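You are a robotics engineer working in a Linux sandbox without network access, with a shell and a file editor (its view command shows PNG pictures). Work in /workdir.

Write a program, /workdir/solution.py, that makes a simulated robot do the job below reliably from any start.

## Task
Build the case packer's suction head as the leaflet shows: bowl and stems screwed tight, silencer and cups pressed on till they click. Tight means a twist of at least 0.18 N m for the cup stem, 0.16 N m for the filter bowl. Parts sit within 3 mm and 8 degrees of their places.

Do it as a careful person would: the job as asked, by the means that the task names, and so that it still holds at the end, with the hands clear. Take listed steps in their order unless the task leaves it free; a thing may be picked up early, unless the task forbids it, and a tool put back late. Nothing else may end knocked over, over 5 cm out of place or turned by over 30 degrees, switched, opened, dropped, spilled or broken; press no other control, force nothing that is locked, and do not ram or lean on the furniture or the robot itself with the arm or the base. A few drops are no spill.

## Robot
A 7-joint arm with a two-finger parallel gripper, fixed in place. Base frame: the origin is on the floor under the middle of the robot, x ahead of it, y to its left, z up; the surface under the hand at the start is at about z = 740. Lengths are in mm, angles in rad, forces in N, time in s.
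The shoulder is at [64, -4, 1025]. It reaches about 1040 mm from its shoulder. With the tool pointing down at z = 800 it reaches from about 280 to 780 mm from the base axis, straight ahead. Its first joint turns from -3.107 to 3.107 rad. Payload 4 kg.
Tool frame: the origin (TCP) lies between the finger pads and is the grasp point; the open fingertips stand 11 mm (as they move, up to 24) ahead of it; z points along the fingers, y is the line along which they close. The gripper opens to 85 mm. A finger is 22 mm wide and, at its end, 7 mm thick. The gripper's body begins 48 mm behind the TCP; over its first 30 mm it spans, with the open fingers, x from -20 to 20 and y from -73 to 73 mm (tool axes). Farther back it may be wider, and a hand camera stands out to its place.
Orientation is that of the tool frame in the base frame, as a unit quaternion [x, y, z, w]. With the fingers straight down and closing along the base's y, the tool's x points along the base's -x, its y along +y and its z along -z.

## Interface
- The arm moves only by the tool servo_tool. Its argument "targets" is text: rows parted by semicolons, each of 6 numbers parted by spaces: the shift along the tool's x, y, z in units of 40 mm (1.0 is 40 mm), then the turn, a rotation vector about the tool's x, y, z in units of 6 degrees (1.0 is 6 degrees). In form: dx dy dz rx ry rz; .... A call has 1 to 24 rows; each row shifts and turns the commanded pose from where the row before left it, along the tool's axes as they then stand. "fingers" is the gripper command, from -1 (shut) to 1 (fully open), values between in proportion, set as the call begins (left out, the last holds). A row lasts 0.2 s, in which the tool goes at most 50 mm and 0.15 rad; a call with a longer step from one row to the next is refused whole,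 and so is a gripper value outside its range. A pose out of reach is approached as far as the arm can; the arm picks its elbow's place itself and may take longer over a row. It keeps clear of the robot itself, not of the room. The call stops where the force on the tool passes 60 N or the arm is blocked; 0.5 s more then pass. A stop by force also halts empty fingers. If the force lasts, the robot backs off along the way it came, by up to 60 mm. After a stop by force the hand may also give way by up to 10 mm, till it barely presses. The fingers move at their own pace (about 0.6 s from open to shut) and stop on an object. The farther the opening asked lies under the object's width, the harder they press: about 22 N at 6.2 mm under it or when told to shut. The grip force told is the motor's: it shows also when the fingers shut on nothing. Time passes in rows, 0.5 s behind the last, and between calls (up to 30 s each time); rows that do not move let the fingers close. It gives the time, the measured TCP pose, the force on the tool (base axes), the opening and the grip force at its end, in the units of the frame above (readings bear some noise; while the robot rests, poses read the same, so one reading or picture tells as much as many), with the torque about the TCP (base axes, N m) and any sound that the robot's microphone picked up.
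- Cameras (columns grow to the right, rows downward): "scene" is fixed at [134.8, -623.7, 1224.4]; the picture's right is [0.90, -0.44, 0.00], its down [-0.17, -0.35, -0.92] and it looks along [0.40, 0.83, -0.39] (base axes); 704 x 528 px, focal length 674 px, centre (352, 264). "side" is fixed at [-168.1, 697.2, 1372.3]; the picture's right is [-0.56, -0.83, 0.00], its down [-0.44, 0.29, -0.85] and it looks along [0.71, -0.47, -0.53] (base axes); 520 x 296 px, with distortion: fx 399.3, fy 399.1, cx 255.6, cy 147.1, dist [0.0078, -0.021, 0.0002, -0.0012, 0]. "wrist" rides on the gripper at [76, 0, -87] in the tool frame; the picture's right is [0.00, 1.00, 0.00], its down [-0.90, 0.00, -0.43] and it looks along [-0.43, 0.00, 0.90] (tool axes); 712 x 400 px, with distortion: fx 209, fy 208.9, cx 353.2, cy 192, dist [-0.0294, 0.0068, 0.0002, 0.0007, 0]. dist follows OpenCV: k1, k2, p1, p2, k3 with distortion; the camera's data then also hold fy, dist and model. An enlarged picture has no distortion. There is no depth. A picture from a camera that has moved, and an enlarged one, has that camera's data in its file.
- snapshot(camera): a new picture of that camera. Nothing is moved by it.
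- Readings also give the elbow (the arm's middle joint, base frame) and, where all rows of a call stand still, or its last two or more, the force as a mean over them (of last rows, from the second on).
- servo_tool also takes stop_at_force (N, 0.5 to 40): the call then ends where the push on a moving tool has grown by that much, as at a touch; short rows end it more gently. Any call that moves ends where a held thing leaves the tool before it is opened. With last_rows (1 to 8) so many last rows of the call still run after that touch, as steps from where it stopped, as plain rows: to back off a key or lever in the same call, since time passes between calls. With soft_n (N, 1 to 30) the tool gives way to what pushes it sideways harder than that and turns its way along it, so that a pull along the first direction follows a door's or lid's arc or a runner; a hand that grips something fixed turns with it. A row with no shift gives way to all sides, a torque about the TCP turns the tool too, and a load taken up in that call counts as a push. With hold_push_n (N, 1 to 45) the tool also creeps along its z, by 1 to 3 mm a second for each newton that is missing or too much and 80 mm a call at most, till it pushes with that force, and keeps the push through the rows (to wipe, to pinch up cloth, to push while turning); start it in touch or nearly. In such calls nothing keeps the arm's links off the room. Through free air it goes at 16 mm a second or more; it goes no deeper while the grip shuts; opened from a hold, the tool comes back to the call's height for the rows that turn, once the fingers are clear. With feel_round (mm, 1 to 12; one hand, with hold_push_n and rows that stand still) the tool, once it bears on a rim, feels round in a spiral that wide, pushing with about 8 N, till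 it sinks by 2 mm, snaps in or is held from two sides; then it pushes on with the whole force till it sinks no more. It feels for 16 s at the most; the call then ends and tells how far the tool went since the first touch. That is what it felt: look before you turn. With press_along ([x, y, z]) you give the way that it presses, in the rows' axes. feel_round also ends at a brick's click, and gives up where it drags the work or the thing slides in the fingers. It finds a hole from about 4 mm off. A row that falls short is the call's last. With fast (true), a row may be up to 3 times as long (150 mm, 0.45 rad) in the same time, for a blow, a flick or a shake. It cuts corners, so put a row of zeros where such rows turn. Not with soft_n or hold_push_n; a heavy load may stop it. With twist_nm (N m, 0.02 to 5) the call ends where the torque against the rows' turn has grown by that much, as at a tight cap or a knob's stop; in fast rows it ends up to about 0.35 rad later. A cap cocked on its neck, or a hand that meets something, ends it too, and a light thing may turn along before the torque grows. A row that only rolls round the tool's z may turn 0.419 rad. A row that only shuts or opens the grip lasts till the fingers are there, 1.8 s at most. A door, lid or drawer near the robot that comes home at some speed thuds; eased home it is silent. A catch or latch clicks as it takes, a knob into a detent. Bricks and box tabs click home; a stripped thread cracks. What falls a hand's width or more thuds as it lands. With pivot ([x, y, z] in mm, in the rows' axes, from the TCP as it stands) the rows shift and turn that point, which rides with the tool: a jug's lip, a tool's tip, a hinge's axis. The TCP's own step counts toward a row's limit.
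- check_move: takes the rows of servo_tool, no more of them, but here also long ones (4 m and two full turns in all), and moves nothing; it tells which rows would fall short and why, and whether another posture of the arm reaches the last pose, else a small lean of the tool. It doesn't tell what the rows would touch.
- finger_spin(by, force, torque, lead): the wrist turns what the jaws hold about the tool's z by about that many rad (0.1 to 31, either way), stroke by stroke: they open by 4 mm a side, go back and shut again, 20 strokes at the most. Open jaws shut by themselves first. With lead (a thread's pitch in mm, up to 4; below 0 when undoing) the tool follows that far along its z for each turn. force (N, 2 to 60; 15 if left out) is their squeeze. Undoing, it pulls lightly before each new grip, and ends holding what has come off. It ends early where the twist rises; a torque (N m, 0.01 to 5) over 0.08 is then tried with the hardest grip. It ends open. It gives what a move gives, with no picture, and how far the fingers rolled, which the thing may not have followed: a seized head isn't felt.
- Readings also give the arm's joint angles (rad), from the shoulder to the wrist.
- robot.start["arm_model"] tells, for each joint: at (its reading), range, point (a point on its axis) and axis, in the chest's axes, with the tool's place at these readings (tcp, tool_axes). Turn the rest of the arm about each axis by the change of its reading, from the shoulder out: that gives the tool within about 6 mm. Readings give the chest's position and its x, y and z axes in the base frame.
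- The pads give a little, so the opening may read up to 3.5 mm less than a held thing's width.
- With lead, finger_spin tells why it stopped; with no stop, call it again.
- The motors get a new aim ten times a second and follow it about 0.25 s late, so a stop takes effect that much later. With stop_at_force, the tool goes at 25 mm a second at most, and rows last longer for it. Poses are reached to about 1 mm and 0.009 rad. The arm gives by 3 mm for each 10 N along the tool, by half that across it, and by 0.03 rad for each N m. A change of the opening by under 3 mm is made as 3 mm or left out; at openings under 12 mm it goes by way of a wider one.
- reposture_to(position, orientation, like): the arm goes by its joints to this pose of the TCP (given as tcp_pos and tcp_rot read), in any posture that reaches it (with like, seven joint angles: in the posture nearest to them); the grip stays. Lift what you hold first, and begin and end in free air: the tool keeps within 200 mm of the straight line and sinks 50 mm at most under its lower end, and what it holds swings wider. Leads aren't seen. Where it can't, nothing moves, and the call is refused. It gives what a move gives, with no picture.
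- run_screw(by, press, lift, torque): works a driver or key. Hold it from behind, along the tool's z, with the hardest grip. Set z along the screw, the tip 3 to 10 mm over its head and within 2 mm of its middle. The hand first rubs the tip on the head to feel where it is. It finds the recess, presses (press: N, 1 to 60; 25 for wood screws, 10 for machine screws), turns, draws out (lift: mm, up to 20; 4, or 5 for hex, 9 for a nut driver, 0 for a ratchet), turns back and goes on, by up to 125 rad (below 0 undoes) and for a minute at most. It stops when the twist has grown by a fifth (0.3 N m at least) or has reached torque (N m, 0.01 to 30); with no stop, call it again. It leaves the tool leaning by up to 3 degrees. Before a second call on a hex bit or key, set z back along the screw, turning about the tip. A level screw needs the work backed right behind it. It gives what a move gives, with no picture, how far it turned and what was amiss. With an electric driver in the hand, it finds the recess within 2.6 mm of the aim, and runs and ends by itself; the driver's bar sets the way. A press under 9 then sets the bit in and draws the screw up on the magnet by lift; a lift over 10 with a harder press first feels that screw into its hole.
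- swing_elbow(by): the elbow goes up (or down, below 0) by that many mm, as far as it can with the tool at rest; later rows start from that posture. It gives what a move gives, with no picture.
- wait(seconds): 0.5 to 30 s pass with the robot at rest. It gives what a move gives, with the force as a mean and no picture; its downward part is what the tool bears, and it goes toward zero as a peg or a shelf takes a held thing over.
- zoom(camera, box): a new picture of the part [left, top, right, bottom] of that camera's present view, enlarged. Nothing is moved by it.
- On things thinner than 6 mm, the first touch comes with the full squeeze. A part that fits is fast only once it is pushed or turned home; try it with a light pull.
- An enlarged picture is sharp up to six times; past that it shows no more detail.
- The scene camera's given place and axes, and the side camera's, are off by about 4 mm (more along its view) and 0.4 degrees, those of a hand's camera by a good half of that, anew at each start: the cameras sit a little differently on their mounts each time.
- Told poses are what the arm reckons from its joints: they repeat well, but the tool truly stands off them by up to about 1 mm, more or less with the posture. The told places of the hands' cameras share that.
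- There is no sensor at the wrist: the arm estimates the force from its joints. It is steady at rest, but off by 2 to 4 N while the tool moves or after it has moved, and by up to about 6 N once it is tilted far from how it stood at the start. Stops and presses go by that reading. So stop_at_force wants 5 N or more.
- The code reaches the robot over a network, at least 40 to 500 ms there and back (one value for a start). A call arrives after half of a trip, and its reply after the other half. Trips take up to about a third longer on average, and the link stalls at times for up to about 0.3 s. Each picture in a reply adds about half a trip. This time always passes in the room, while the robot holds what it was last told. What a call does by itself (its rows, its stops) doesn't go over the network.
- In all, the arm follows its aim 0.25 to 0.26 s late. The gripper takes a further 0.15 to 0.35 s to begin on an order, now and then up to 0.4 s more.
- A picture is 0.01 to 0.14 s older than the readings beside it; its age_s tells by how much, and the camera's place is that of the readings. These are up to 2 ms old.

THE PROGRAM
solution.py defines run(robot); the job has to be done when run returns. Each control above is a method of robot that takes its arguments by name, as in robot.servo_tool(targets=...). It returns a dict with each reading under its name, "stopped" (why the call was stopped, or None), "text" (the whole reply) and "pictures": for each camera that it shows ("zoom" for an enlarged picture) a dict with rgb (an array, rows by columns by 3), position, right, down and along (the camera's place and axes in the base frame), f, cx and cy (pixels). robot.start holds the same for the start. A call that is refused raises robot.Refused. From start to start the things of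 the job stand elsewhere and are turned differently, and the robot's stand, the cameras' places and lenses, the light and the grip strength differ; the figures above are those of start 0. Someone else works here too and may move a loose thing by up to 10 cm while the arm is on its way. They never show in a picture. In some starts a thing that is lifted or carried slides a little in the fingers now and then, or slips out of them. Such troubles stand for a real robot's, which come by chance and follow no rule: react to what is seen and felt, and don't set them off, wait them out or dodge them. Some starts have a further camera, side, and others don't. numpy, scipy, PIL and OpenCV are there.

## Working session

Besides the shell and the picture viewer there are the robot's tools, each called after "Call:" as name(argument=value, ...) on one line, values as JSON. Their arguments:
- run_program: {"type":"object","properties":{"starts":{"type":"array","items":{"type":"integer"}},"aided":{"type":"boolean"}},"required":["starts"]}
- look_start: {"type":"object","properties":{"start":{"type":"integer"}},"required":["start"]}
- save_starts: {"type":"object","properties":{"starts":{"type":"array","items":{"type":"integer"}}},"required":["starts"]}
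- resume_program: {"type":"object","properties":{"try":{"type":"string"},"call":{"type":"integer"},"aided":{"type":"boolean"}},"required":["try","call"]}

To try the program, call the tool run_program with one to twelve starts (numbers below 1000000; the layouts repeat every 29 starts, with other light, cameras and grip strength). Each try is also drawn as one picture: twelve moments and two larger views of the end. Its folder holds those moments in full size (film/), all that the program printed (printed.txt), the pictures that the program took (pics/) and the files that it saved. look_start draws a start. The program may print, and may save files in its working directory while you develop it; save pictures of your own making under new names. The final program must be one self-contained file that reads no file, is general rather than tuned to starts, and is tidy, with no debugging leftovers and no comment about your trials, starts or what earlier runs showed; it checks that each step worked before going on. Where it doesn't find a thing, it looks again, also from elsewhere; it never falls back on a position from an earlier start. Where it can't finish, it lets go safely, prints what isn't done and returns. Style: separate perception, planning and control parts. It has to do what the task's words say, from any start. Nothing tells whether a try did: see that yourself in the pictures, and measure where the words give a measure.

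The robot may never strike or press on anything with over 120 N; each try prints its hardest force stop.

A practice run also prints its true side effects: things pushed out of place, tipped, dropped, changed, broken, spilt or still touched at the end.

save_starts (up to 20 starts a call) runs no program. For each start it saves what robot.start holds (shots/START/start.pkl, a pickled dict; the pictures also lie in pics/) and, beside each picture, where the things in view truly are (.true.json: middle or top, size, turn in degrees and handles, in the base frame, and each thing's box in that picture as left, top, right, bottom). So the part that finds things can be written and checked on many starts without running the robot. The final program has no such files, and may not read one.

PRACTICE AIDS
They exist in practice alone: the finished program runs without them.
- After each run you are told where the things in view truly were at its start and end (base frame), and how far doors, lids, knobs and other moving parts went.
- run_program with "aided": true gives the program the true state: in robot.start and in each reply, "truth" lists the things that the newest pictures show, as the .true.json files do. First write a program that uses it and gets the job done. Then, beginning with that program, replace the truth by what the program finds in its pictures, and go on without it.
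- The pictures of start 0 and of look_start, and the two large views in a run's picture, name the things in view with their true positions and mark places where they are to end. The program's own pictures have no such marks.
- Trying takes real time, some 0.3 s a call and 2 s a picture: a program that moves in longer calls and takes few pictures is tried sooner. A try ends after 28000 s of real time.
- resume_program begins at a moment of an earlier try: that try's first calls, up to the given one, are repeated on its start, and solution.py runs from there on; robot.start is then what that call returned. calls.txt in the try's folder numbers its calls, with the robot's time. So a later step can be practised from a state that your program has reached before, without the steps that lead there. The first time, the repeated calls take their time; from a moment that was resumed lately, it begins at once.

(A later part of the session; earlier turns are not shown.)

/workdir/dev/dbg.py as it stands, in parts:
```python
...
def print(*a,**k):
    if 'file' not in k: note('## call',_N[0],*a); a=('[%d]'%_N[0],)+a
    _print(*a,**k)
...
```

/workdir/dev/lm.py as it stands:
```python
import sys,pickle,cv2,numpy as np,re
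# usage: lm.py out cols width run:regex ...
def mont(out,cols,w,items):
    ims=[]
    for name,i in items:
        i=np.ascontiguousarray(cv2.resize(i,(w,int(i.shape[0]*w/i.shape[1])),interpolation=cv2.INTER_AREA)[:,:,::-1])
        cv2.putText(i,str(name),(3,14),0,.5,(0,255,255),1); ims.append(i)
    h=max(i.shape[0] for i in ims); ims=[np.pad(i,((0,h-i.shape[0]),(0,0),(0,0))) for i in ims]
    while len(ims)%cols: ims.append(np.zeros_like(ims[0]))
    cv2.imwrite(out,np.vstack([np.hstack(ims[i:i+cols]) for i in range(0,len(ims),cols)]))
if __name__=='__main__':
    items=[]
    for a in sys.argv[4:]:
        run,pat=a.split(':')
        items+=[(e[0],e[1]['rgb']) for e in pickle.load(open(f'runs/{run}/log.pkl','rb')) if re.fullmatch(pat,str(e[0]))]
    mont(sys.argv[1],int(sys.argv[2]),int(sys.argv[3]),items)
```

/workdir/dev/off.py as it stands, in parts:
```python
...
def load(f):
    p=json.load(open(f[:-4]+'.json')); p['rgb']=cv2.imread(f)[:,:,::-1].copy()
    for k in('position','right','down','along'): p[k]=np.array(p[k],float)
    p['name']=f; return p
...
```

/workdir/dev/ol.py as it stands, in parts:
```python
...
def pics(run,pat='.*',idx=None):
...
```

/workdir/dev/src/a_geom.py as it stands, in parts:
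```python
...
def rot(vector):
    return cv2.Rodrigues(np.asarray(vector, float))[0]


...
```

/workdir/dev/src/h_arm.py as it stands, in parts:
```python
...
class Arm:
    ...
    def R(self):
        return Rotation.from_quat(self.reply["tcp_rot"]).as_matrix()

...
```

```bash
cd /workdir; cat > /tmp/t.py <<'E'
exec(open('/workdir/dev/ol.py').read())
for s in range(4):
    P=pickle.load(open(f'runs/016_start{s}/pics.pkl','rb'))
    import json
    # first picture as hand-camera reference
    ds=[]
    for e in P:
        pic=e['pic']; ax=np.stack([pic[a] for a in('right','down','along')],1)
        ds.append(np.r_[e['R'].T@(np.array(pic['position'])-e['p']),1000*Rotation.from_matrix(e['R'].T@ax).as_rotvec()])
    ds=np.array(ds); print(s,np.median(ds,0),ds.std(0),abs(ds-np.median(ds,0)).max(0))
    st=pickle.load(open(f'shots/{s}/start.pkl','rb')); pic=st['pictures']['wrist']; R=Rotation.from_quat(st['tcp_rot']).as_matrix(); ax=np.stack([pic[a] for a in('right','down','along')],1)
    print('  start',R.T@(np.array(pic['position'])-st['tcp_pos']),1000*Rotation.from_matrix(R.T@ax).as_rotvec())
E
python3 /tmp/t.py; grep -h "finge" runs/016_start*/log.txt | sed -E 's/.*lead.: ([0-9.]+)\}/\1/; s/\| F:.*\| g: [0-9.]+//' | cut -c1-220; cat dev/t7.py
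```

```text
0 [  74.86   -0.54  -86.18 -348.97 -347.94 1543.4 ] [0.53 0.57 0.47 1.28 1.4  1.29] [1.8  1.69 3.32 4.17 4.21 9.9 ]
  start [ 76.4    0.35 -85.8 ] [-348.48 -350.54 1544.01]
1 [  75.78   -0.81  -85.89 -348.04 -348.35 1542.55] [0.67 0.49 0.47 1.3  1.29 0.86] [1.9  1.74 3.13 3.88 3.7  3.25]
  start [ 75.    1.2 -85.8] [-349.2  -349.83 1541.92]
2 [  74.88    0.35  -85.88 -348.56 -349.46 1540.21] [0.68 0.64 0.55 1.69 1.55 1.08] [2.42 1.87 1.72 5.19 5.49 3.32]
  start [ 76.3   -0.75 -85.8 ] [-349.23 -346.44 1539.91]
3 [  76.34    0.29  -85.96 -348.85 -350.01 1542.92] [0.5  0.59 0.38 1.33 1.08 0.94] [1.33 1.45 1.54 3.46 2.61 2.52]
  start [ 75.03  -0.37 -85.95] [-349.92 -346.82 1543.49]
1 servo survey {'fingers': 1.0, 'n': 15} 3.7 | [179.2, 320.3, 992.6]  | q: [1.098, 0.052, -0.122, 2.002, 0.012, 0.948, -0.012]
3 servo survey {'fingers': 1.0, 'n': 5} 5.8 | [317.5, 184.1, 992.7]  | q: [0.764, -0.014, 0.154, 2.068, -0.005, 0.949, 0.012]
5 servo survey {'fingers': 1.0, 'n': 5} 8.6 | [367.5, 0.7, 994.8]  | q: [0.445, -0.051, 0.424, 2.093, 0.033, 0.956, -0.031]
7 servo survey {'fingers': 1.0, 'n': 5} 11.4 | [317.2, -184.1, 993.4]  | q: [0.112, -0.044, 0.723, 2.086, 0.035, 0.946, -0.028]
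9 servo survey {'fingers': 1.0, 'n': 5} 14.1 | [179.4, -320.3, 993.2]  | q: [-0.065, 0.047, 1.227, 2.035, -0.073, 0.949, 0.112]
11 servo survey {'fingers': 1.0, 'n': 8} 17.0 | [449.3, -532.9, 975.8]  | q: [-0.511, 0.661, 0.759, 1.41, -0.681, 0.824, 0.483]
13 servo survey {'fingers': 1.0, 'n': 6} 19.4 | [603.9, -347.1, 979.1]  | q: [-0.159, 0.606, 0.688, 1.466, -0.604, 0.771, 0.449]
15 servo survey {'fingers': 1.0, 'n': 6} 22.3 | [686.8, -121.0, 979.1]  | q: [0.178, 0.571, 0.602, 1.501, -0.534, 0.724, 0.401]
17 servo survey {'fingers': 1.0, 'n': 6} 25.3 | [684.6, 121.8, 978.1]  | q: [0.504, 0.557, 0.511, 1.496, -0.463, 0.717, 0.358]
19 servo survey {'fingers': 1.0, 'n': 6} 28.1 | [604.6, 347.0, 978.1]  | q: [0.836, 0.565, 0.436, 1.463, -0.387, 0.709, 0.288]
21 servo survey {'fingers': 1.0, 'n': 6} 30.9 | [448.7, 531.6, 979.6]  | q: [1.143, 0.583, 0.344, 1.41, -0.314, 0.717, 0.234]
33 servo travel<travel<fetch {'fingers': -0.06, 'n': 14} 59.5 | [414.1, 195.2, 814.8]  | q: [0.785, 0.579, 0.401, 1.979, -0.358, 0.653, 0.346]
36 servo grip<take<fetch {'fingers': -1.0, 'n': 1} 63.3 | [414.7, 195.9, 784.3]  | q: [0.75, 0.642, 0.353, 1.998, -0.396, 0.567, 0.379]
44 servo grip<release<confirm {'fingers': -0.22, 'n': 1} 75.5 | [596.1, 228.3, 832.1]  | q: [0.627, 0.869, 0.442, 1.281, -0.375, 1.073, 0.265]
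47 servo travel<travel<fetch {'fingers': 0.49, 'n': 7} 79.2 | [584.7, 468.7, 826.1]  | q: [0.813, 1.201, 0.386, 0.524, -0.361, 1.45, 0.105]
51 servo grip<take<fetch {'fingers': -1.0, 'n': 1} 85.4 | [584.5, 468.5, 776.2]  | q: [0.817, 1.248, 0.372, 0.579, -0.36, 1.353, 0.12]
2.0 163.3 | [594.2, 228.6, 826.9]  | q: [0.761, 0.939, 0.745, 1.299, -0.654, 1.155, -2.868] | fingers rolled: 15.882 | strokes: 6
2.0 190.7 | [594.8, 228.3, 825.9]  | q: [0.627, 0.871, 0.449, 1.306, -0.407, 1.049, -1.82] | fingers rolled: 2.496 | strokes: 3 | stopped: the twist at the wrist rose to the torque asked for
61 servo grip<release<confirm {'fingers': 0.33, 'n': 1} 191.9 | [594.8, 228.3, 826.0]  | q: [0.627, 0.871, 0.449, 1.306, -0.407, 1.049, -1.82]
64 servo travel<travel<fetch {'fingers': -0.2, 'n': 23} 198.9 | [618.5, -150.6, 799.2]  | q: [-0.044, 1.201, 0.079, 0.745, 0.309, 1.604, 0.726]
67 servo grip<take<fetch {'fingers': -1.0, 'n': 1} 203.1 | [603.9, -162.8, 766.9]  | q: [-0.054, 1.19, 0.077, 0.88, 0.333, 1.468, 0.738]
73 servo grip<release<let_go<set_down<fetch {'fingers': -0.29, 'n': 1} 213.4 | [558.1, -143.6, 767.2]  | q: [-1.412, 1.424, -0.974, 2.19, 0.15, -0.435, 1.389]
75 servo travel<travel<fetch {'fingers': -0.2, 'n': 11} 218.3 | [573.9, -139.8, 816.5]  | q: [-0.106, 0.775, 0.279, 1.51, -0.253, 0.894, 0.208]
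79 servo grip<take<fetch {'fingers': -1.0, 'n': 1} 223.9 | [574.2, -137.7, 779.8]  | q: [-0.113, 0.831, 0.26, 1.536, -0.269, 0.81, 0.218]
88 servo grip<release<confirm {'fingers': -0.36, 'n': 1} 238.9 | [593.5, 164.6, 833.7]  | q: [0.375, 0.787, 0.141, 1.391, -0.122, 0.967, 0.099]
91 servo travel<travel<fetch {'fingers': -0.06, 'n': 9} 244.1 | [483.1, 350.0, 787.7]  | q: [0.733, 0.838, 0.08, 1.459, -0.086, 0.845, -0.187]
94 servo grip<take<fetch {'fingers': -1.0, 'n': 1} 247.4 | [484.2, 350.1, 765.4]  | q: [0.738, 0.878, 0.086, 1.463, -0.084, 0.805, -0.199]
102 servo grip<release<confirm {'fingers': -0.22, 'n': 1} 260.2 | [551.5, 289.5, 811.9]  | q: [0.738, 0.866, 0.384, 1.354, -0.34, 0.991, -1.066]
105 servo travel<travel<fetch {'fingers': -0.06, 'n': 16} 266.2 | [502.1, 530.6, 787.1]  | q: [0.887, 1.18, 0.033, 0.677, -0.028, 1.285, 0.012]
108 servo grip<take<fetch {'fingers': -1.0, 'n': 1} 269.8 | [503.1, 530.5, 764.6]  | q: [0.88, 1.21, 0.028, 0.684, -0.031, 1.251, 0.017]
116 servo grip<release<confirm {'fingers': -0.22, 'n': 1} 282.8 | [637.5, 288.6, 811.7]  | q: [0.487, 1.016, 0.065, 0.963, -0.058, 1.166, 0.297]
119 servo travel<travel<fetch {'fingers': -0.06, 'n': 7} 287.5 | [638.2, 422.3, 789.6]  | q: [0.656, 1.065, 0.072, 0.955, -0.082, 0.915, 0.045]
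122 servo grip<take<fetch {'fingers': -1.0, 'n': 1} 290.9 | [641.0, 423.4, 766.9]  | q: [0.654, 1.103, 0.07, 0.948, -0.084, 0.885, 0.047]
128 servo grip<release<let_go<set_down<fetch {'fingers': -0.15, 'n': 1} 299.6 | [528.2, 450.4, 764.9]  | q: [0.787, 0.951, 0.049, 1.312, -0.075, 0.667, 0.065]
130 servo travel<travel<fetch {'fingers': -0.06, 'n': 4} 303.0 | [528.8, 452.3, 787.8]  | q: [0.791, 1.056, 0.065, 0.958, -0.063, 1.126, 0.038]
134 servo grip<take<fetch {'fingers': -1.0, 'n': 1} 307.1 | [528.7, 451.7, 766.4]  | q: [0.791, 1.082, 0.065, 0.972, -0.063, 1.087, 0.035]
142 servo grip<release<confirm {'fingers': -0.22, 'n': 1} 320.7 | [550.3, 111.5, 814.3]  | q: [0.251, 0.717, 0.047, 1.621, -0.042, 0.806, 0.562]
145 servo travel<travel<look_from<choose {'fingers': 1.0, 'n': 17} 327.1 | [180.1, 321.3, 992.6]  | q: [0.901, 0.063, -0.332, 1.995, 0.035, 0.946, -0.038]
147 servo travel<travel<look_from<choose {'fingers': 1.0, 'n': 6} 329.3 | [317.6, 184.5, 993.0]  | q: [0.565, -0.009, -0.044, 2.063, -0.009, 0.949, 0.016]
149 servo travel<travel<look_from<choose {'fingers': 1.0, 'n': 7} 331.7 | [367.4, 0.6, 994.2]  | q: [0.253, -0.042, 0.243, 2.089, 0.019, 0.955, -0.019]
151 servo travel<travel<look_from<choose {'fingers': 1.0, 'n': 6} 333.9 | [317.4, -184.8, 993.2]  | q: [-0.073, -0.028, 0.553, 2.077, 0.01, 0.953, 0.0]
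153 servo travel<travel<look_from<choose {'fingers': 1.0, 'n': 7} 336.3 | [179.7, -320.6, 993.2]  | q: [-0.401, 0.035, 0.857, 2.03, -0.042, 0.944, 0.07]
155 servo travel<travel<look_from<choose {'fingers': 1.0, 'n': 9} 339.2 | [449.4, -533.9, 978.0]  | q: [-0.552, 0.641, 0.675, 1.408, -0.604, 0.792, 0.428]
157 servo travel<travel<look_from<choose {'fingers': 1.0, 'n': 7} 341.6 | [603.6, -346.6, 978.8]  | q: [-0.227, 0.581, 0.567, 1.471, -0.51, 0.735, 0.386]
159 servo travel<travel<look_from<choose {'fingers': 1.0, 'n': 7} 344.0 | [686.8, -121.1, 977.6]  | q: [0.115, 0.557, 0.492, 1.496, -0.433, 0.702, 0.328]
161 servo travel<travel<look_from<choose {'fingers': 1.0, 'n': 7} 346.4 | [686.0, 121.0, 978.0]  | q: [0.435, 0.541, 0.396, 1.499, -0.363, 0.682, 0.283]
163 servo travel<travel<look_from<choose {'fingers': 1.0, 'n': 7} 348.9 | [604.1, 346.8, 979.0]  | q: [0.756, 0.555, 0.312, 1.454, -0.283, 0.702, 0.215]
165 servo travel<travel<look_from<choose {'fingers': 1.0, 'n': 7} 351.6 | [449.2, 532.6, 979.3]  | q: [1.075, 0.581, 0.232, 1.395, -0.215, 0.719, 0.159]
167 servo travel<travel<look_from<choose {'fingers': 1.0, 'n': 11} 358.9 | [183.6, 186.3, 997.0]  | q: [1.241, -0.215, 0.211, 2.211, 0.051, 1.068, -0.065]
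169 servo travel<travel<look_from<choose {'fingers': 1.0, 'n': 6} 361.1 | [250.8, 66.9, 997.3]  | q: [0.953, -0.309, 0.443, 2.251, 0.159, 1.108, -0.25]
171 servo travel<travel<look_from<choose {'fingers': 1.0, 'n': 7} 363.5 | [251.6, -67.1, 998.8]  | q: [0.635, -0.393, 0.653, 2.253, 0.283, 1.15, -0.461]
173 servo travel<travel<look_from<choose {'fingers': 1.0, 'n': 6} 365.7 | [181.9, -186.9, 998.5]  | q: [0.321, -0.461, 0.871, 2.22, 0.41, 1.194, -0.634]
175 servo travel<travel<look_from<choose {'fingers': 1.0, 'n': 8} 368.7 | [275.8, -465.7, 991.3]  | q: [1.279, -0.644, 1.976, 1.562, 0.695, 1.192, -0.536]
177 servo travel<travel<look_from<choose {'fingers': 1.0, 'n': 6} 371.1 | [416.9, -343.3, 991.6]  | q: [1.587, -0.635, 1.895, 1.628, 0.721, 1.183, -0.59]
179 servo travel<travel<look_from<choose {'fingers': 1.0, 'n': 6} 373.2 | [507.4, -182.2, 991.1]  | q: [1.923, -0.637, 1.843, 1.667, 0.733, 1.187, -0.604]
181 servo travel<travel<look_from<choose {'fingers': 1.0, 'n': 6} 375.4 | [540.2, -0.1, 991.7]  | q: [2.292, -0.654, 1.801, 1.676, 0.757, 1.203, -0.635]
183 servo travel<travel<look_from<choose {'fingers': 1.0, 'n': 6} 377.7 | [507.9, 182.4, 990.8]  | q: [2.693, -0.672, 1.794, 1.665, 0.782, 1.222, -0.651]
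185 servo travel<travel<look_from<choose {'fingers': 1.0, 'n': 7} 380.3 | [419.2, 339.2, 991.7]  | q: [3.06, -0.836, 1.599, 1.634, 0.96, 1.377, -0.771] | out of reach, approached as far as the arm can: row 6 (row 6: join
187 servo travel<travel<look_from<choose {'fingers': 1.0, 'n': 6} 381.6 | [419.4, 340.2, 991.6]  | q: [3.063, -0.845, 1.59, 1.632, 0.969, 1.386, -0.778] | out of reach, approached as far as the arm can: row 1 (row 1: joi
189 servo travel<travel<look_from<choose {'fingers': 1.0, 'n': 6} 390.1 | [274.5, 465.6, 990.9]  | q: [1.047, 0.412, -0.131, 1.538, 0.066, 1.019, -0.054]
191 servo travel<travel<look_from<choose {'fingers': 1.0, 'n': 9} 393.1 | [569.4, 475.0, 977.3]  | q: [0.733, 0.62, -0.024, 1.374, 0.023, 0.585, -0.016]
193 servo travel<travel<look_from<choose {'fingers': 1.0, 'n': 7} 395.6 | [696.9, 253.6, 977.1]  | q: [0.394, 0.595, 0.033, 1.415, -0.044, 0.571, 0.037]
195 servo travel<travel<look_from<choose {'fingers': 1.0, 'n': 7} 398.2 | [741.4, -0.4, 976.9]  | q: [0.077, 0.588, 0.131, 1.428, -0.141, 0.574, 0.108]
197 servo travel<travel<look_from<choose {'fingers': 1.0, 'n': 7} 400.8 | [697.1, -252.6, 975.9]  | q: [-0.272, 0.599, 0.185, 1.419, -0.216, 0.583, 0.164]
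199 servo travel<travel<look_from<choose {'fingers': 1.0, 'n': 8} 403.4 | [568.0, -476.3, 976.7]  | q: [-0.606, 0.623, 0.257, 1.381, -0.278, 0.604, 0.204]
202 servo travel<travel<look_from<look_around {'fingers': 1.0, 'n': 7} 413.2 | [539.0, -470.6, 911.3]  | q: [-0.789, 0.869, 0.089, 0.96, -0.188, 1.175, 0.7]
204 servo travel<travel<look_from<look_around {'fingers': 1.0, 'n': 10} 416.2 | [560.2, -447.2, 910.7]  | q: [-0.511, 0.888, 0.428, 0.967, -0.257, 1.189, -0.457]
206 servo travel<travel<look_from<choose {'fingers': 1.0, 'n': 14} 422.0 | [179.8, -320.3, 994.6]  | q: [-0.698, 0.037, 0.539, 2.016, -0.024, 0.955, 0.031]
208 servo travel<travel<look_from<choose {'fingers': 1.0, 'n': 6} 424.3 | [317.3, -183.8, 993.2]  | q: [-0.386, -0.017, 0.237, 2.07, 0.003, 0.953, -0.002]
210 servo travel<travel<look_from<choose {'fingers': 1.0, 'n': 6} 426.4 | [365.8, 0.5, 992.5]  | q: [-0.079, -0.038, -0.072, 2.093, -0.003, 0.942, 0.01]
212 servo travel<travel<look_from<choose {'fingers': 1.0, 'n': 6} 428.8 | [317.2, 184.2, 994.2]  | q: [0.232, 0.003, -0.38, 2.046, -0.003, 0.962, 0.016]
214 servo travel<travel<look_from<choose {'fingers': 1.0, 'n': 6} 430.9 | [179.8, 320.3, 992.8]  | q: [0.572, 0.082, -0.682, 1.99, 0.077, 0.946, -0.079]
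216 servo travel<travel<look_from<choose {'fingers': 1.0, 'n': 10} 433.8 | [449.2, 533.7, 976.8]  | q: [0.686, 0.627, -0.431, 1.381, 0.393, 0.733, -0.271]
218 servo travel<travel<look_from<choose {'fingers': 1.0, 'n': 7} 436.4 | [603.2, 346.0, 978.5]  | q: [0.346, 0.574, -0.36, 1.45, 0.332, 0.689, -0.244]
220 servo travel<travel<look_from<choose {'fingers': 1.0, 'n': 7} 439.5 | [685.4, 120.6, 978.7]  | q: [0.028, 0.546, -0.26, 1.475, 0.241, 0.674, -0.188]
222 servo travel<travel<look_from<choose {'fingers': 1.0, 'n': 7} 441.9 | [685.8, -120.2, 978.4]  | q: [-0.314, 0.541, -0.192, 1.475, 0.173, 0.668, -0.129]
224 servo travel<travel<look_from<choose {'fingers': 1.0, 'n': 7} 444.4 | [603.8, -347.2, 978.8]  | q: [-0.628, 0.55, -0.093, 1.449, 0.079, 0.674, -0.054]
226 servo travel<travel<look_from<choose {'fingers': 1.0, 'n': 7} 446.9 | [448.6, -531.9, 978.4]  | q: [-0.949, 0.576, -0.016, 1.4, 0.021, 0.693, -0.019]
228 servo travel<travel<look_from<choose {'fingers': 1.0, 'n': 11} 453.4 | [181.4, -189.1, 997.1]  | q: [-1.52, -0.208, -0.4, 2.19, -0.105, 1.075, 0.187]
230 servo travel<travel<look_from<choose {'fingers': 1.0, 'n': 6} 455.5 | [251.4, -67.2, 997.4]  | q: [-1.372, -0.361, -0.681, 2.222, -0.272, 1.154, 0.48]
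232 servo travel<travel<look_from<choose {'fingers': 1.0, 'n': 7} 458.3 | [251.4, 67.4, 997.9]  | q: [-1.271, -0.634, -0.822, 2.218, -0.515, 1.365, 0.986]
234 servo travel<travel<look_from<choose {'fingers': 1.0, 'n': 6} 460.5 | [182.8, 187.1, 998.4]  | q: [-0.897, -0.799, -0.859, 2.178, -0.641, 1.536, 1.22]
236 servo travel<travel<look_from<choose {'fingers': 1.0, 'n': 8} 463.1 | [274.7, 465.6, 990.5]  | q: [-1.288, -0.974, -1.438, 1.513, -1.108, 1.602, 0.871]
238 servo travel<travel<look_from<choose {'fingers': 1.0, 'n': 6} 466.0 | [417.7, 344.0, 991.3]  | q: [-1.627, -0.951, -1.424, 1.571, -1.084, 1.581, 0.897]
240 servo travel<travel<look_from<choose {'fingers': 1.0, 'n': 6} 468.1 | [508.2, 182.6, 990.7]  | q: [-1.984, -0.93, -1.424, 1.609, -1.063, 1.564, 0.913]
242 servo travel<travel<look_from<choose {'fingers': 1.0, 'n': 7} 470.5 | [540.7, 0.3, 991.6]  | q: [-2.36, -0.916, -1.428, 1.623, -1.051, 1.546, 0.918]
244 servo travel<travel<look_from<choose {'fingers': 1.0, 'n': 6} 472.6 | [508.5, -182.7, 992.1]  | q: [-2.747, -0.908, -1.447, 1.611, -1.037, 1.529, 0.897]
246 servo travel<travel<look_from<choose {'fingers': 1.0, 'n': 7} 474.8 | [443.0, -310.3, 991.1]  | q: [-3.067, -0.852, -1.548, 1.58, -0.984, 1.47, 0.841] | out of reach, approached as far as the arm can: row 5 (row 5: j
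248 servo travel<travel<look_from<choose {'fingers': 1.0, 'n': 2} 482.7 | [416.8, -343.9, 991.6]  | q: [-0.761, 0.367, 0.016, 1.6, -0.012, 0.998, 0.014]
250 servo travel<travel<look_from<choose {'fingers': 1.0, 'n': 6} 485.0 | [274.9, -466.0, 991.1]  | q: [-1.028, 0.407, 0.166, 1.545, -0.086, 1.021, 0.077]
252 servo travel<travel<look_from<choose {'fingers': 1.0, 'n': 9} 488.5 | [569.1, -475.8, 976.3]  | q: [-0.717, 0.623, 0.059, 1.363, -0.059, 0.6, 0.047]
254 servo travel<travel<look_from<choose {'fingers': 1.0, 'n': 7} 490.9 | [696.7, -252.8, 976.6]  | q: [-0.382, 0.595, -0.005, 1.415, 0.007, 0.569, -0.003]
256 servo travel<travel<look_from<choose {'fingers': 1.0, 'n': 7} 493.3 | [741.8, -0.0, 975.9]  | q: [-0.04, 0.593, -0.065, 1.424, 0.079, 0.567, -0.061]
258 servo travel<travel<look_from<choose {'fingers': 1.0, 'n': 7} 495.7 | [696.3, 253.5, 976.0]  | q: [0.29, 0.604, -0.14, 1.415, 0.145, 0.567, -0.098]
260 servo travel<travel<look_from<choose {'fingers': 1.0, 'n': 7} 498.9 | [570.4, 476.0, 975.6]  | q: [0.642, 0.641, -0.19, 1.351, 0.216, 0.611, -0.161]
263 servo travel<travel<look_from<look_around {'fingers': 1.0, 'n': 7} 509.1 | [563.0, 447.2, 911.5]  | q: [0.515, 0.918, -0.424, 0.93, 0.26, 1.194, 0.468]
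< truncated lines 105-423 >
....159, 0.405]
227 servo grip<take<fetch {'fingers': -1.0, 'n': 1} 1006.5 | [602.2, 142.9, 764.1]  | q: [-0.059, 1.052, -0.41, 2.274, -0.14, -1.094, 0.414]
233 servo grip<release<let_go<set_down<fetch {'fingers': -0.11, 'n': 1} 1018.0 | [485.0, 117.3, 771.4]  | q: [0.408, 1.138, 0.319, 1.1, -0.227, 1.604, 0.175]
235 servo travel<travel<fetch {'fingers': -0.01, 'n': 8} 1022.0 | [471.0, 113.1, 827.8]  | q: [0.569, 0.59, 0.435, 1.899, -0.358, 0.726, 0.337]
239 servo grip<take<fetch {'fingers': -1.0, 'n': 1} 1029.0 | [471.7, 112.6, 769.1]  | q: [0.508, 0.707, 0.361, 1.934, -0.445, 0.579, 0.417]
255 servo grip<release<let_go<set_down<recover {'fingers': -0.11, 'n': 1} 1069.8 | [607.9, 146.6, 766.5]  | q: [0.457, 0.925, 0.368, 1.398, -0.379, 0.888, 0.278]
257 servo travel<travel<fetch {'fingers': -0.01, 'n': 2} 1072.5 | [608.1, 145.8, 827.9]  | q: [0.466, 0.834, 0.387, 1.36, -0.337, 1.012, 0.248]
259 servo travel<travel<look_from<look_around {'fingers': 1.0, 'n': 8} 1075.7 | [587.3, 126.2, 911.3]  | q: [0.321, 0.578, 0.232, 1.543, -0.293, 0.918, 0.841]
261 servo travel<travel<look_from<look_around {'fingers': 1.0, 'n': 10} 1079.0 | [578.7, 154.7, 911.0]  | q: [0.731, 0.63, 0.634, 1.552, -0.34, 0.934, -0.325]
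263 servo travel<travel<fetch {'fingers': -0.01, 'n': 11} 1083.1 | [629.8, 165.5, 805.5]  | q: [0.424, 0.904, 0.288, 1.264, -0.269, 1.004, 0.597]
266 servo grip<take<fetch {'fingers': -1.0, 'n': 1} 1088.1 | [627.6, 165.9, 770.4]  | q: [0.44, 0.96, 0.314, 1.281, -0.316, 0.951, 0.559]
272 servo grip<release<let_go<set_down<fetch {'fingers': -0.11, 'n': 1} 1098.2 | [484.1, 156.6, 770.2]  | q: [0.583, 0.738, 0.351, 1.838, -0.401, 0.639, 0.367]
274 servo travel<travel<fetch {'fingers': -0.01, 'n': 8} 1102.2 | [524.5, 171.7, 805.4]  | q: [0.443, 1.26, 0.319, 0.691, -0.237, 1.913, 0.117]
277 servo grip<take<fetch {'fingers': -1.0, 'n': 1} 1107.8 | [495.7, 159.5, 766.6]  | q: [0.466, 1.227, 0.309, 0.913, -0.223, 1.73, 0.159]
283 servo grip<release<let_go<set_down<fetch {'fingers': -0.11, 'n': 1} 1119.7 | [593.1, 141.1, 765.1]  | q: [0.051, 0.911, -0.276, 2.244, -0.166, -0.822, 0.3]
285 servo travel<travel<fetch {'fingers': -0.01, 'n': 10} 1124.6 | [607.5, 144.5, 828.3]  | q: [0.318, 0.815, 0.119, 1.351, -0.112, 0.986, 0.086]
288 servo grip<take<fetch {'fingers': -1.0, 'n': 1} 1130.8 | [603.9, 143.9, 769.6]  | q: [0.319, 0.894, 0.112, 1.407, -0.115, 0.848, 0.086]
305 servo grip<release<let_go<set_down<recover {'fingers': -0.11, 'n': 1} 1171.9 | [606.7, 145.9, 765.4]  | q: [0.298, 0.899, 0.075, 1.412, -0.084, 0.822, 0.059] | stops so far: 1, the hardest at 60 N
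307 servo travel<travel<fetch {'fingers': -0.01, 'n': 3} 1174.9 | [607.6, 146.5, 828.2]  | q: [0.302, 0.815, 0.08, 1.349, -0.07, 0.983, 0.054] | stops so far: 1, the hardest at 60 N
310 servo grip<take<fetch {'fingers': -1.0, 'n': 1} 1181.0 | [607.8, 145.7, 769.9]  | q: [0.297, 0.901, 0.072, 1.386, -0.075, 0.859, 0.059] | stops so far: 1, the hardest at 60 N
326 servo grip<release<let_go<set_down<withdraw {'fingers': -0.11, 'n': 1} 1212.0 | [607.2, 145.8, 766.2]  | q: [0.302, 0.901, 0.077, 1.407, -0.075, 0.829, 0.056] | stops so far: 1, the hardest at 60 N
1 servo survey {'fingers': 1.0, 'n': 15} 3.7 | [180.3, -320.5, 993.2]  | q: [-0.639, 0.04, 0.606, 2.019, -0.031, 0.949, 0.044]
3 servo survey {'fingers': 1.0, 'n': 5} 5.9 | [316.8, -183.5, 993.3]  | q: [-0.323, -0.023, 0.295, 2.073, 0.012, 0.951, -0.009]
5 servo survey {'fingers': 1.0, 'n': 5} 8.5 | [367.0, -0.8, 994.4]  | q: [-0.023, -0.04, -0.012, 2.089, -0.005, 0.948, 0.014]
7 servo survey {'fingers': 1.0, 'n': 5} 11.9 | [318.8, 183.8, 993.5]  | q: [0.283, -0.002, -0.323, 2.054, -0.009, 0.948, 0.023]
9 servo survey {'fingers': 1.0, 'n': 5} 14.3 | [178.3, 321.2, 993.2]  | q: [0.621, 0.082, -0.632, 1.984, 0.066, 0.955, -0.07]
11 servo survey {'fingers': 1.0, 'n': 8} 17.7 | [449.4, 533.0, 978.1]  | q: [0.71, 0.614, -0.391, 1.386, 0.37, 0.724, -0.264]
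13 servo survey {'fingers': 1.0, 'n': 6} 21.4 | [604.0, 347.2, 977.1]  | q: [0.379, 0.574, -0.307, 1.442, 0.279, 0.693, -0.209]
15 servo survey {'fingers': 1.0, 'n': 6} 24.0 | [687.1, 120.8, 979.2]  | q: [0.033, 0.548, -0.244, 1.468, 0.215, 0.674, -0.157]
17 servo survey {'fingers': 1.0, 'n': 6} 26.9 | [686.4, -121.3, 979.0]  | q: [-0.283, 0.536, -0.14, 1.478, 0.126, 0.66, -0.094]
19 servo survey {'fingers': 1.0, 'n': 6} 29.7 | [603.8, -347.3, 978.6]  | q: [-0.616, 0.548, -0.073, 1.45, 0.065, 0.672, -0.045]
21 servo survey {'fingers': 1.0, 'n': 6} 33.1 | [451.1, -532.0, 980.0]  | q: [-0.923, 0.574, 0.024, 1.401, -0.019, 0.688, 0.019]
33 servo travel<travel<fetch {'fingers': -0.06, 'n': 12} 63.3 | [783.7, 75.7, 816.2]  | q: [0.044, 1.077, -0.169, 0.852, 0.182, 1.016, -0.084]
36 servo grip<take<fetch {'fingers': -1.0, 'n': 1} 66.9 | [789.4, 78.3, 783.3]  | q: [0.051, 1.133, -0.164, 0.838, 0.183, 0.974, -0.087]
42 servo grip<release<let_go<set_down<fetch {'fingers': -0.15, 'n': 1} 77.4 | [617.1, 315.1, 782.9]  | q: [0.394, 0.925, -0.227, 1.339, 0.286, 0.696, -0.199]
44 servo travel<travel<fetch {'fingers': -0.06, 'n': 4} 80.1 | [621.0, 315.7, 814.4]  | q: [0.456, 1.011, -0.129, 0.977, 0.112, 1.157, -0.061]
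48 servo grip<take<fetch {'fingers': -1.0, 'n': 1} 84.5 | [620.3, 315.8, 784.3]  | q: [0.461, 1.049, -0.122, 0.998, 0.12, 1.101, -0.063]
56 servo grip<release<confirm {'fingers': -0.22, 'n': 1} 98.5 | [595.9, -173.1, 832.0]  | q: [-0.29, 0.803, 0.049, 1.358, -0.042, 0.984, 0.033]
59 servo travel<travel<fetch {'fingers': 0.49, 'n': 5} 101.7 | [462.1, -191.7, 824.2]  | q: [-0.396, 0.602, 0.077, 1.827, -0.068, 0.712, 0.059]
62 servo grip<take<fetch {'fingers': -1.0, 'n': 1} 106.9 | [459.6, -194.3, 776.1]  | q: [-0.405, 0.698, 0.072, 1.857, -0.073, 0.593, 0.07]
2.0 182.6 | [595.4, -172.7, 827.8]  | q: [0.122, 0.935, 0.855, 1.388, -0.73, 1.147, -2.798] | fingers rolled: 15.882 | strokes: 6
2.0 210.2 | [594.9, -173.1, 828.0]  | q: [0.007, 0.86, 0.599, 1.386, -0.51, 1.051, -1.831] | fingers rolled: 2.496 | strokes: 3 | stopped: the twist at the wrist rose to the torque asked for
72 servo grip<release<confirm {'fingers': 0.33, 'n': 1} 211.2 | [594.9, -173.1, 828.0]  | q: [0.007, 0.86, 0.599, 1.386, -0.51, 1.051, -1.831]
75 servo travel<travel<fetch {'fingers': 0.27, 'n': 17} 217.4 | [687.5, -298.9, 794.1]  | q: [-0.401, 1.194, 0.178, 0.621, -0.173, 1.34, -0.014]
78 servo grip<take<fetch {'fingers': -1.0, 'n': 1} 221.7 | [686.6, -298.4, 764.9]  | q: [-0.393, 1.216, 0.183, 0.668, -0.176, 1.267, -0.045]
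## call 80 silencer: the silencer was not seen in the fingers
84 servo grip<release<let_go<set_down<recover {'fingers': 0.24, 'n': 1} 232.5 | [416.8, -172.5, 764.5]  | q: [-0.379, 0.661, 0.103, 2.028, -0.14, 0.459, 0.14]
86 servo travel<travel<fetch {'fingers': -0.2, 'n': 15} 237.3 | [401.3, -203.5, 794.9]  | q: [-0.813, 0.843, 0.257, 1.815, -0.843, 1.152, -0.372]
89 servo grip<take<fetch {'fingers': -1.0, 'n': 1} 242.1 | [405.4, -176.2, 766.9]  | q: [-0.862, 0.824, 0.195, 2.122, -1.244, 0.888, -0.222]
95 servo grip<release<let_go<set_down<fetch {'fingers': -0.29, 'n': 1} 253.8 | [290.1, -412.4, 768.7]  | q: [-2.079, 1.171, -0.799, 2.314, 0.253, -0.496, 1.07]
97 servo travel<travel<fetch {'fingers': -0.2, 'n': 10} 257.6 | [306.4, -420.1, 818.3]  | q: [-0.977, 0.682, 0.103, 1.682, -0.091, 0.78, 0.079]
100 servo grip<take<fetch {'fingers': -1.0, 'n': 1} 261.7 | [305.3, -420.5, 779.3]  | q: [-0.984, 0.752, 0.094, 1.705, -0.101, 0.688, 0.089]
109 servo grip<release<confirm {'fingers': -0.36, 'n': 1} 276.8 | [594.9, -236.7, 833.3]  | q: [-0.431, 0.848, -0.024, 1.257, 0.021, 1.04, -0.007]
112 servo travel<travel<fetch {'fingers': -0.06, 'n': 10} 281.3 | [623.9, 9.1, 787.2]  | q: [-0.044, 0.873, -0.103, 1.391, 0.099, 0.88, -0.072]
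115 servo grip<take<fetch {'fingers': -1.0, 'n': 1} 284.6 | [620.1, 6.6, 765.9]  | q: [-0.047, 0.901, -0.099, 1.417, 0.103, 0.829, -0.07]
123 servo grip<release<confirm {'fingers': -0.22, 'n': 1} 296.9 | [553.1, -112.8, 812.7]  | q: [-0.192, 0.724, 0.061, 1.613, -0.059, 0.806, -0.473]
126 servo travel<travel<fetch {'fingers': -0.06, 'n': 7} 300.8 | [410.0, -47.7, 786.8]  | q: [-0.194, 0.56, -0.077, 2.154, 0.103, 0.433, -0.101]
129 servo grip<take<fetch {'fingers': -1.0, 'n': 1} 304.2 | [408.3, -48.1, 766.1]  | q: [-0.201, 0.614, -0.075, 2.168, 0.108, 0.367, -0.091]
137 servo grip<release<confirm {'fingers': -0.22, 'n': 1} 316.6 | [636.8, -110.6, 812.4]  | q: [-0.354, 0.913, -0.325, 1.253, 0.293, 1.028, 0.85]
140 servo travel<travel<fetch {'fingers': -0.06, 'n': 11} 321.1 | [562.6, 186.1, 787.6]  | q: [0.239, 0.829, -0.192, 1.506, 0.192, 0.82, -0.145]
143 servo grip<take<fetch {'fingers': -1.0, 'n': 1} 324.3 | [561.2, 182.1, 765.8]  | q: [0.237, 0.866, -0.183, 1.517, 0.197, 0.782, -0.143]
151 servo grip<release<confirm {'fingers': -0.22, 'n': 1} 338.0 | [552.5, -289.2, 812.5]  | q: [-0.686, 0.869, -0.293, 1.339, 0.278, 0.97, 1.108]
154 servo travel<travel<fetch {'fingers': -0.06, 'n': 19} 344.3 | [727.4, 225.9, 785.6]  | q: [0.293, 1.253, -0.141, 0.525, 0.136, 1.375, -0.035]
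157 servo grip<take<fetch {'fingers': -1.0, 'n': 1} 347.8 | [727.1, 227.0, 765.4]  | q: [0.293, 1.262, -0.14, 0.571, 0.136, 1.311, -0.049]
165 servo grip<release<confirm {'fingers': -0.22, 'n': 1} 363.2 | [640.1, -288.6, 812.2]  | q: [-0.482, 1.019, -0.042, 0.956, 0.037, 1.162, -0.271]
168 servo travel<travel<fetch {'fingers': -0.01, 'n': 19} 369.4 | [593.5, 115.8, 804.9]  | q: [0.387, 1.274, -0.131, 0.649, 0.497, 1.822, 0.552]
171 servo grip<take<fetch {'fingers': -1.0, 'n': 1} 375.6 | [578.6, 84.7, 767.6]  | q: [0.339, 1.241, -0.159, 0.867, 0.538, 1.649, 0.501]
176 servo grip<release<let_go<set_down<fetch {'fingers': -0.11, 'n': 1} 384.3 | [571.1, 45.3, 771.4]  | q: [0.157, 0.773, 0.101, 2.292, 0.11, -0.6, -0.134]
178 servo travel<travel<fetch {'fingers': -0.01, 'n': 8} 388.4 | [589.5, 47.1, 828.6]  | q: [0.023, 0.752, -0.115, 1.492, 0.11, 0.904, -0.082]
181 servo grip<take<fetch {'fingers': -1.0, 'n': 1} 394.2 | [579.9, 44.6, 768.7]  | q: [0.021, 0.834, -0.105, 1.567, 0.112, 0.75, -0.087]
1.5 465.9 | [552.5, -113.0, 828.0]  | q: [0.283, 0.853, 0.906, 1.623, -0.766, 1.059, -2.861] | fingers rolled: 16.057 | strokes: 6
1.5 519.1 | [552.6, -113.1, 826.8]  | q: [0.175, 0.777, 0.681, 1.625, -0.588, 0.949, -2.007] | fingers rolled: 8.744 | strokes: 5 | stopped: the twist at the wrist rose to the torque asked for
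191 servo grip<release<confirm {'fingers': -0.18, 'n': 1} 520.4 | [552.6, -113.0, 826.8]  | q: [0.175, 0.777, 0.681, 1.625, -0.588, 0.949, -2.007]
195 servo travel<travel<look_from<look_around {'fingers': 1.0, 'n': 24} 529.5 | [525.2, -122.1, 911.4]  | q: [-0.396, 0.454, -0.105, 1.758, -0.072, 0.785, 0.686]
196 servo travel<travel<look_from<look_around {'fingers': 1.0, 'n': 1} 530.3 | [525.0, -122.2, 911.3]  | q: [-0.398, 0.456, -0.105, 1.758, -0.073, 0.787, 0.684]
198 servo travel<travel<look_from<look_around {'fingers': 1.0, 'n': 11} 533.4 | [531.3, -91.4, 910.7]  | q: [0.084, 0.461, 0.305, 1.763, -0.058, 0.796, -0.557]
200 servo travel<travel<fetch {'fingers': -0.01, 'n': 9} 536.6 | [398.3, 86.1, 804.6]  | q: [0.269, 0.508, 0.024, 2.152, -0.01, 0.487, -0.241]
203 servo grip<take<fetch {'fingers': -1.0, 'n': 1} 540.9 | [401.0, 91.6, 770.4]  | q: [0.246, 0.599, -0.017, 2.169, 0.028, 0.37, -0.145]
209 servo grip<release<let_go<set_down<fetch {'fingers': -0.11, 'n': 1} 550.0 | [633.2, 51.1, 770.7]  | q: [0.079, 0.915, -0.014, 1.353, 0.01, 0.871, -0.002]
211 servo travel<travel<fetch {'fingers': -0.01, 'n': 9} 554.2 | [575.9, 45.7, 796.0]  | q: [0.068, 0.904, -0.007, 2.442, 0.021, -1.15, 0.002]
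215 servo grip<take<fetch {'fingers': -1.0, 'n': 1} 559.5 | [617.5, 49.0, 764.8]  | q: [0.091, 0.986, -0.003, 2.292, -0.017, -1.084, 0.002]
221 servo grip<release<let_go<set_down<fetch {'fingers': -0.11, 'n': 1} 569.8 | [461.9, 0.5, 769.6]  | q: [0.012, 1.056, 0.03, 1.281, -0.023, 1.468, 0.019]
223 servo travel<travel<fetch {'fingers': -0.01, 'n': 8} 573.5 | [449.1, 0.3, 828.9]  | q: [0.01, 0.508, 0.016, 2.002, -0.009, 0.635, 0.014]
227 servo grip<take<fetch {'fingers': -1.0, 'n': 1} 579.6 | [449.7, -0.2, 769.6]  | q: [0.005, 0.641, 0.012, 2.051, -0.017, 0.447, 0.016]
240 servo grip<release<let_go<set_down<recover {'fingers': -0.11, 'n': 1} 596.1 | [415.6, -172.2, 766.3]  | q: [-0.38, 0.656, 0.105, 2.033, -0.145, 0.459, 0.141]
242 servo travel<travel<fetch {'fingers': -0.01, 'n': 2} 598.5 | [415.2, -172.1, 828.5]  | q: [-0.356, 0.515, 0.138, 1.995, -0.113, 0.639, 0.115]
245 servo grip<take<fetch {'fingers': -1.0, 'n': 1} 603.7 | [419.8, -173.9, 768.5]  | q: [-0.379, 0.656, 0.106, 2.018, -0.143, 0.475, 0.138]
257 servo grip<release<let_go<set_down<recover {'fingers': -0.11, 'n': 1} 618.8 | [416.8, -172.3, 765.2]  | q: [-0.382, 0.661, 0.099, 2.023, -0.134, 0.471, 0.134] | stops so far: 1, the hardest at 60 N
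259 servo travel<travel<fetch {'fingers': -0.01, 'n': 3} 621.5 | [416.5, -172.7, 827.8]  | q: [-0.351, 0.52, 0.136, 1.986, -0.103, 0.644, 0.096] | stops so far: 1, the hardest at 60 N
262 servo grip<take<fetch {'fingers': -1.0, 'n': 1} 626.9 | [414.8, -171.6, 769.9]  | q: [-0.382, 0.644, 0.099, 2.037, -0.134, 0.463, 0.134] | stops so far: 1, the hardest at 60 N
275 servo grip<release<let_go<set_down<withdraw {'fingers': -0.11, 'n': 1} 644.4 | [415.2, -172.3, 767.5]  | q: [-0.394, 0.651, 0.091, 2.033, -0.136, 0.461, 0.145] | stops so far: 1, the hardest at 60 N
exec(open('dev/ol.py').read())
def room_of(run):
    V=views(run,r's\d+'); looks=[(v,Colours(v)) for v in V]
    plate=find_plate(looks); ground=free_map(looks,TABLE_Z); leaf=find_leaflet(ground,plate); clut,hull=find_clutter(ground,plate.boxes+leaf)
    room=Room(plate,leaf+clut,hull); per=[]
    for v,c in looks:
        hid=c.hand|v.hidden(room.fixed,4); per.append((v,hid,[s for s in detect(v,c,hid) if room.on_table(s.part.middle,15)]))
    room.loose=merge_sightings(per); return room
for run in sys.argv[1:]:
    room=room_of(run); print(run, [bool(reachable(p)) for p in survey_poses(Pose(np.ones(3),0))+survey_poses(Pose(np.ones(3),0),True)+calibration_poses(room.plate)])
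    for p in list(room.loose):
        t=time.time(); k,c=plan_pick(room,p); s=''
        if k:
            s='cost %.1f roll %4.0f tilt %3.0f lean %3.0f end %d slack %2d gap %.1f'%(c,np.degrees(roll_of(k.grasp)),np.degrees(k.tilt),np.degrees(k.lean),k.endwise,k.slack,room.hand_gap(k.grasp,k.opening,without=[p]))
            if not k.ready_to_mount:
                i=room.loose.index(p); room.loose.remove(p); held=k.part.into(k.grasp); d=plan_set_down(room,held,k.width,k.lean,k.grasp)
                s+=' -> %s %s'%(d and d.p.round(),d and held.out_of(d).axis)
                if d: r=plan_route(room,k.grasp.shifted(30*UP),d.shifted(30*UP),k.width,held); s+=' z %.0f n %d'%(r[1].p[2],len(r))
                room.loose.insert(i,p)
        if not k or c>.5: print('  %-8s'%p.kind.name.split()[-1],p.middle[:2].round(),s,'%.1fs'%(time.time()-t))
```

```bash
cd /workdir; cat > /tmp/t.py <<'E'
exec(open('/workdir/dev/ol.py').read())
for s in range(4):
    P=pickle.load(open(f'runs/016_start{s}/pics.pkl','rb'))
    st=pickle.load(open(f'shots/{s}/start.pkl','rb'))
    P=[dict(pic=st['pictures']['wrist'],R=Rotation.from_quat(st['tcp_rot']).as_matrix(),p=np.array(st['tcp_pos']),name='start')]+P
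    R=np.array([e['R'] for e in P]); p=np.array([e['p'] for e in P]); c=np.array([e['pic']['position'] for e in P])
    ax=np.array([np.stack([e['pic'][a] for a in('right','down','along')],1) for e in P])
    def res(x,rotn=True):
        W=rot(x[6:9]/1000*rotn)
        a=(p+R@x[:3]-[600,0,800])@W.T+[600,0,800]+x[3:6]-c
        A=W@R@rot(x[9:12]/1000)
        b=1000*Rotation.from_matrix(A@ax.transpose(0,2,1)).as_rotvec()
        return np.c_[a,b*.3]
    for rotn in (0,1):
        x=least_squares(lambda x:np.r_[res(x,rotn).ravel(),1e-2*x[3:9]],np.r_[76,0,-87,np.zeros(6),-349,-349,1542],loss='soft_l1',f_scale=.2).x
        r=res(x,rotn); print(s,x,'\n   rms',np.sqrt((r**2).mean(0)),'med',np.median(abs(r),0),'start',r[0])
    if s==3:
        for i in range(12,50): print(P[i]['name'][:24].ljust(24),r[i])
E
python3 /tmp/t.py; python3 -c "
import pickle
for s in range(4):
    st=pickle.load(open(f'/workdir/shots/{s}/start.pkl','rb')); print([ (k,v) for k,v in st.items() if 'chest' in k])"
```

```text
0 [  75.64   -0.03  -87.05   -0.67    0.61   -1.03   -0.     -0.      0.   -349.05 -348.07 1543.47] 
   rms [0.28 0.35 0.42 0.37 0.35 0.4 ] med [0.15 0.22 0.16 0.24 0.24 0.23] start [0.09 0.23 0.22 0.52 0.35 0.33]
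0 [  75.64   -0.05  -87.06   -0.64    0.5    -1.02   -0.31   -0.1    -0.04 -348.94 -348.3  1543.43] 
   rms [0.28 0.35 0.42 0.35 0.33 0.39] med [0.15 0.22 0.14 0.23 0.23 0.24] start [0.1  0.22 0.12 0.36 0.3  0.31]
1 [  75.62    0.01  -87.09    0.42    0.96   -1.19   -0.      0.     -0.   -348.13 -348.31 1542.55] 
   rms [0.28 0.3  0.38 0.33 0.36 0.27] med [0.16 0.19 0.15 0.22 0.24 0.16] start [-0.2  -0.23  0.1   0.11  0.5  -0.1 ]
1 [  75.61    0.08  -87.04    0.52    1.01   -1.12   -0.05   -0.48    0.18 -348.38 -348.65 1542.68] 
   rms [0.29 0.3  0.4  0.3  0.33 0.27] med [0.16 0.19 0.18 0.19 0.22 0.16] start [-0.2  -0.15  0.    0.09  0.25 -0.1 ]
2 [  75.64   -0.08  -86.93   -0.79   -0.64   -1.07   -0.      0.     -0.   -348.63 -349.3  1540.03] 
   rms [0.27 0.34 0.46 0.45 0.44 0.31] med [0.15 0.18 0.19 0.25 0.23 0.2 ] start [-0.13  0.03  0.06 -0.62 -0.43 -0.23]
2 [  75.66    0.09  -87.1    -0.87   -0.47   -1.24    0.4     0.5     0.65 -348.53 -348.88 1540.78] 
   rms [0.26 0.34 0.5  0.39 0.39 0.3 ] med [0.17 0.19 0.22 0.2  0.18 0.2 ] start [-0.15  0.08  0.23 -0.39 -0.17 -0.23]
3 [  75.71   -0.06  -87.09    0.84   -0.48   -1.09    0.      0.      0.   -348.88 -350.08 1542.88] 
   rms [0.25 0.26 0.36 0.32 0.33 0.29] med [0.15 0.14 0.19 0.21 0.22 0.2 ] start [ 0.15 -0.16  0.05 -0.82 -0.44 -0.06]
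3 [  75.71   -0.04  -87.15    0.73   -0.45   -1.15    0.12    0.68    0.06 -348.48 -349.65 1543.  ] 
   rms [0.25 0.27 0.37 0.31 0.29 0.29] med [0.15 0.13 0.17 0.21 0.19 0.2 ] start [ 0.3  -0.18  0.17 -0.78 -0.07 -0.05]
calibrate<survey         [-0.17 -0.14 -0.21 -0.15 -0.35 -0.28]
calibrate<survey         [ 0.11  0.07 -0.19  0.27  0.06 -0.46]
calibrate<survey         [ 0.13 -0.05  0.11  0.18 -0.14 -0.14]
calibrate<survey         [-0.01  0.32  0.11 -0.14 -0.11  0.29]
calibrate<survey         [-0.36 -0.01 -0.53  0.1  -0.25  0.46]
inspect<fetch            [-0.02  0.25  0.13  0.23  0.13  0.47]
take<fetch               [ 0.24  0.15 -0.42  0.13  0.07  0.01]
inspect<fetch            [ 0.13  0.34 -0.31 -0.51  0.01 -0.49]
take<fetch               [-0.21  0.03  0.17 -0.14 -0.16  0.07]
align                    [ 0.1  -0.05 -0.07 -0.4  -0.03 -0.65]
confirm                  [ 0.    0.27 -0.12 -0.23  0.15  0.47]
inspect<fetch            [-0.12 -0.06  0.08  0.28 -0.35  0.05]
take<fetch               [-0.3   0.03 -0.52  0.39  0.08  0.12]
align                    [-0.05  0.07 -0.02 -0.02 -0.07  0.44]
confirm                  [ 0.08  0.07 -0.25 -0.28 -0.28  0.22]
inspect<fetch            [ 0.04  0.08  0.52 -0.55 -0.45 -0.09]
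take<fetch               [-0.02  1.09 -1.65 -0.45  0.6   0.51]
inspect<fetch            [ 0.13 -0.05 -0.02  0.06  0.31 -0.12]
take<fetch               [-0.25  0.07  0.41 -0.42 -0.12 -0.54]
inspect<fetch            [ 0.25 -0.23 -0.05  0.01 -0.69 -0.48]
take<fetch               [-0.41  0.59 -0.09 -0.3  -0.49  0.01]
align                    [-0.26 -0.21 -0.23 -0.1   0.25 -0.04]
confirm                  [-0.2  -0.12 -0.54 -0.14  0.33 -0.2 ]
inspect<fetch            [ 0.81  0.33  0.58 -0.12 -0.13  0.31]
take<fetch               [-0.52 -0.34 -0.57 -0.17  0.48 -0.45]
align                    [-0.15 -0.11  0.03 -0.02 -0.13  0.  ]
confirm                  [-0.41  0.26 -0.59  0.64  0.53  0.45]
inspect<fetch            [ 0.02  0.06  0.09 -0.32  0.03  0.16]
take<fetch               [-0.26  0.02  0.74 -0.42 -0.47 -0.14]
align                    [ 0.08 -0.03 -0.1  -0.29 -0.1   0.11]
confirm                  [ 0.04  0.53  0.07 -0.3   0.11  0.17]
inspect<fetch            [ 0.46  0.5   0.82  0.19 -0.46 -0.32]
take<fetch               [-0.34  0.09 -0.27 -0.2  -0.07 -0.32]
align                    [ 0.77 -0.53  1.01  0.44 -0.04 -0.5 ]
confirm                  [-0.28 -0.11  0.01 -0.2  -0.27  0.27]
inspect<fetch            [ 0.24 -0.01  0.37 -0.58  0.55 -0.2 ]
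take<fetch               [ 0.29 -0.1   0.19 -0.13 -0.04 -0.2 ]
align                    [-0.27 -0.22  0.02 -0.55 -0.41  0.02]
[('chest position', [0.1, -0.2, 1024.6]), ('chest axes', [[1.0, 0.0, 0.0], [0.0, 1.0, 0.0], [0.0, 0.0, 1.0]])]
[('chest position', [0.1, 0.1, 1024.8]), ('chest axes', [[1.0, -0.0002, 0.0], [0.0002, 1.0, 0.0], [0.0, 0.0, 1.0]])]
[('chest position', [-0.0, 0.1, 1024.9]), ('chest axes', [[1.0, -0.0002, 0.0], [0.0002, 1.0, 0.0], [0.0, 0.0, 1.0]])]
[('chest position', [0.0, -0.0, 1024.9]), ('chest axes', [[1.0, -0.0002, 0.0], [0.0002, 1.0, 0.0], [0.0, 0.0, 1.0]])]
```

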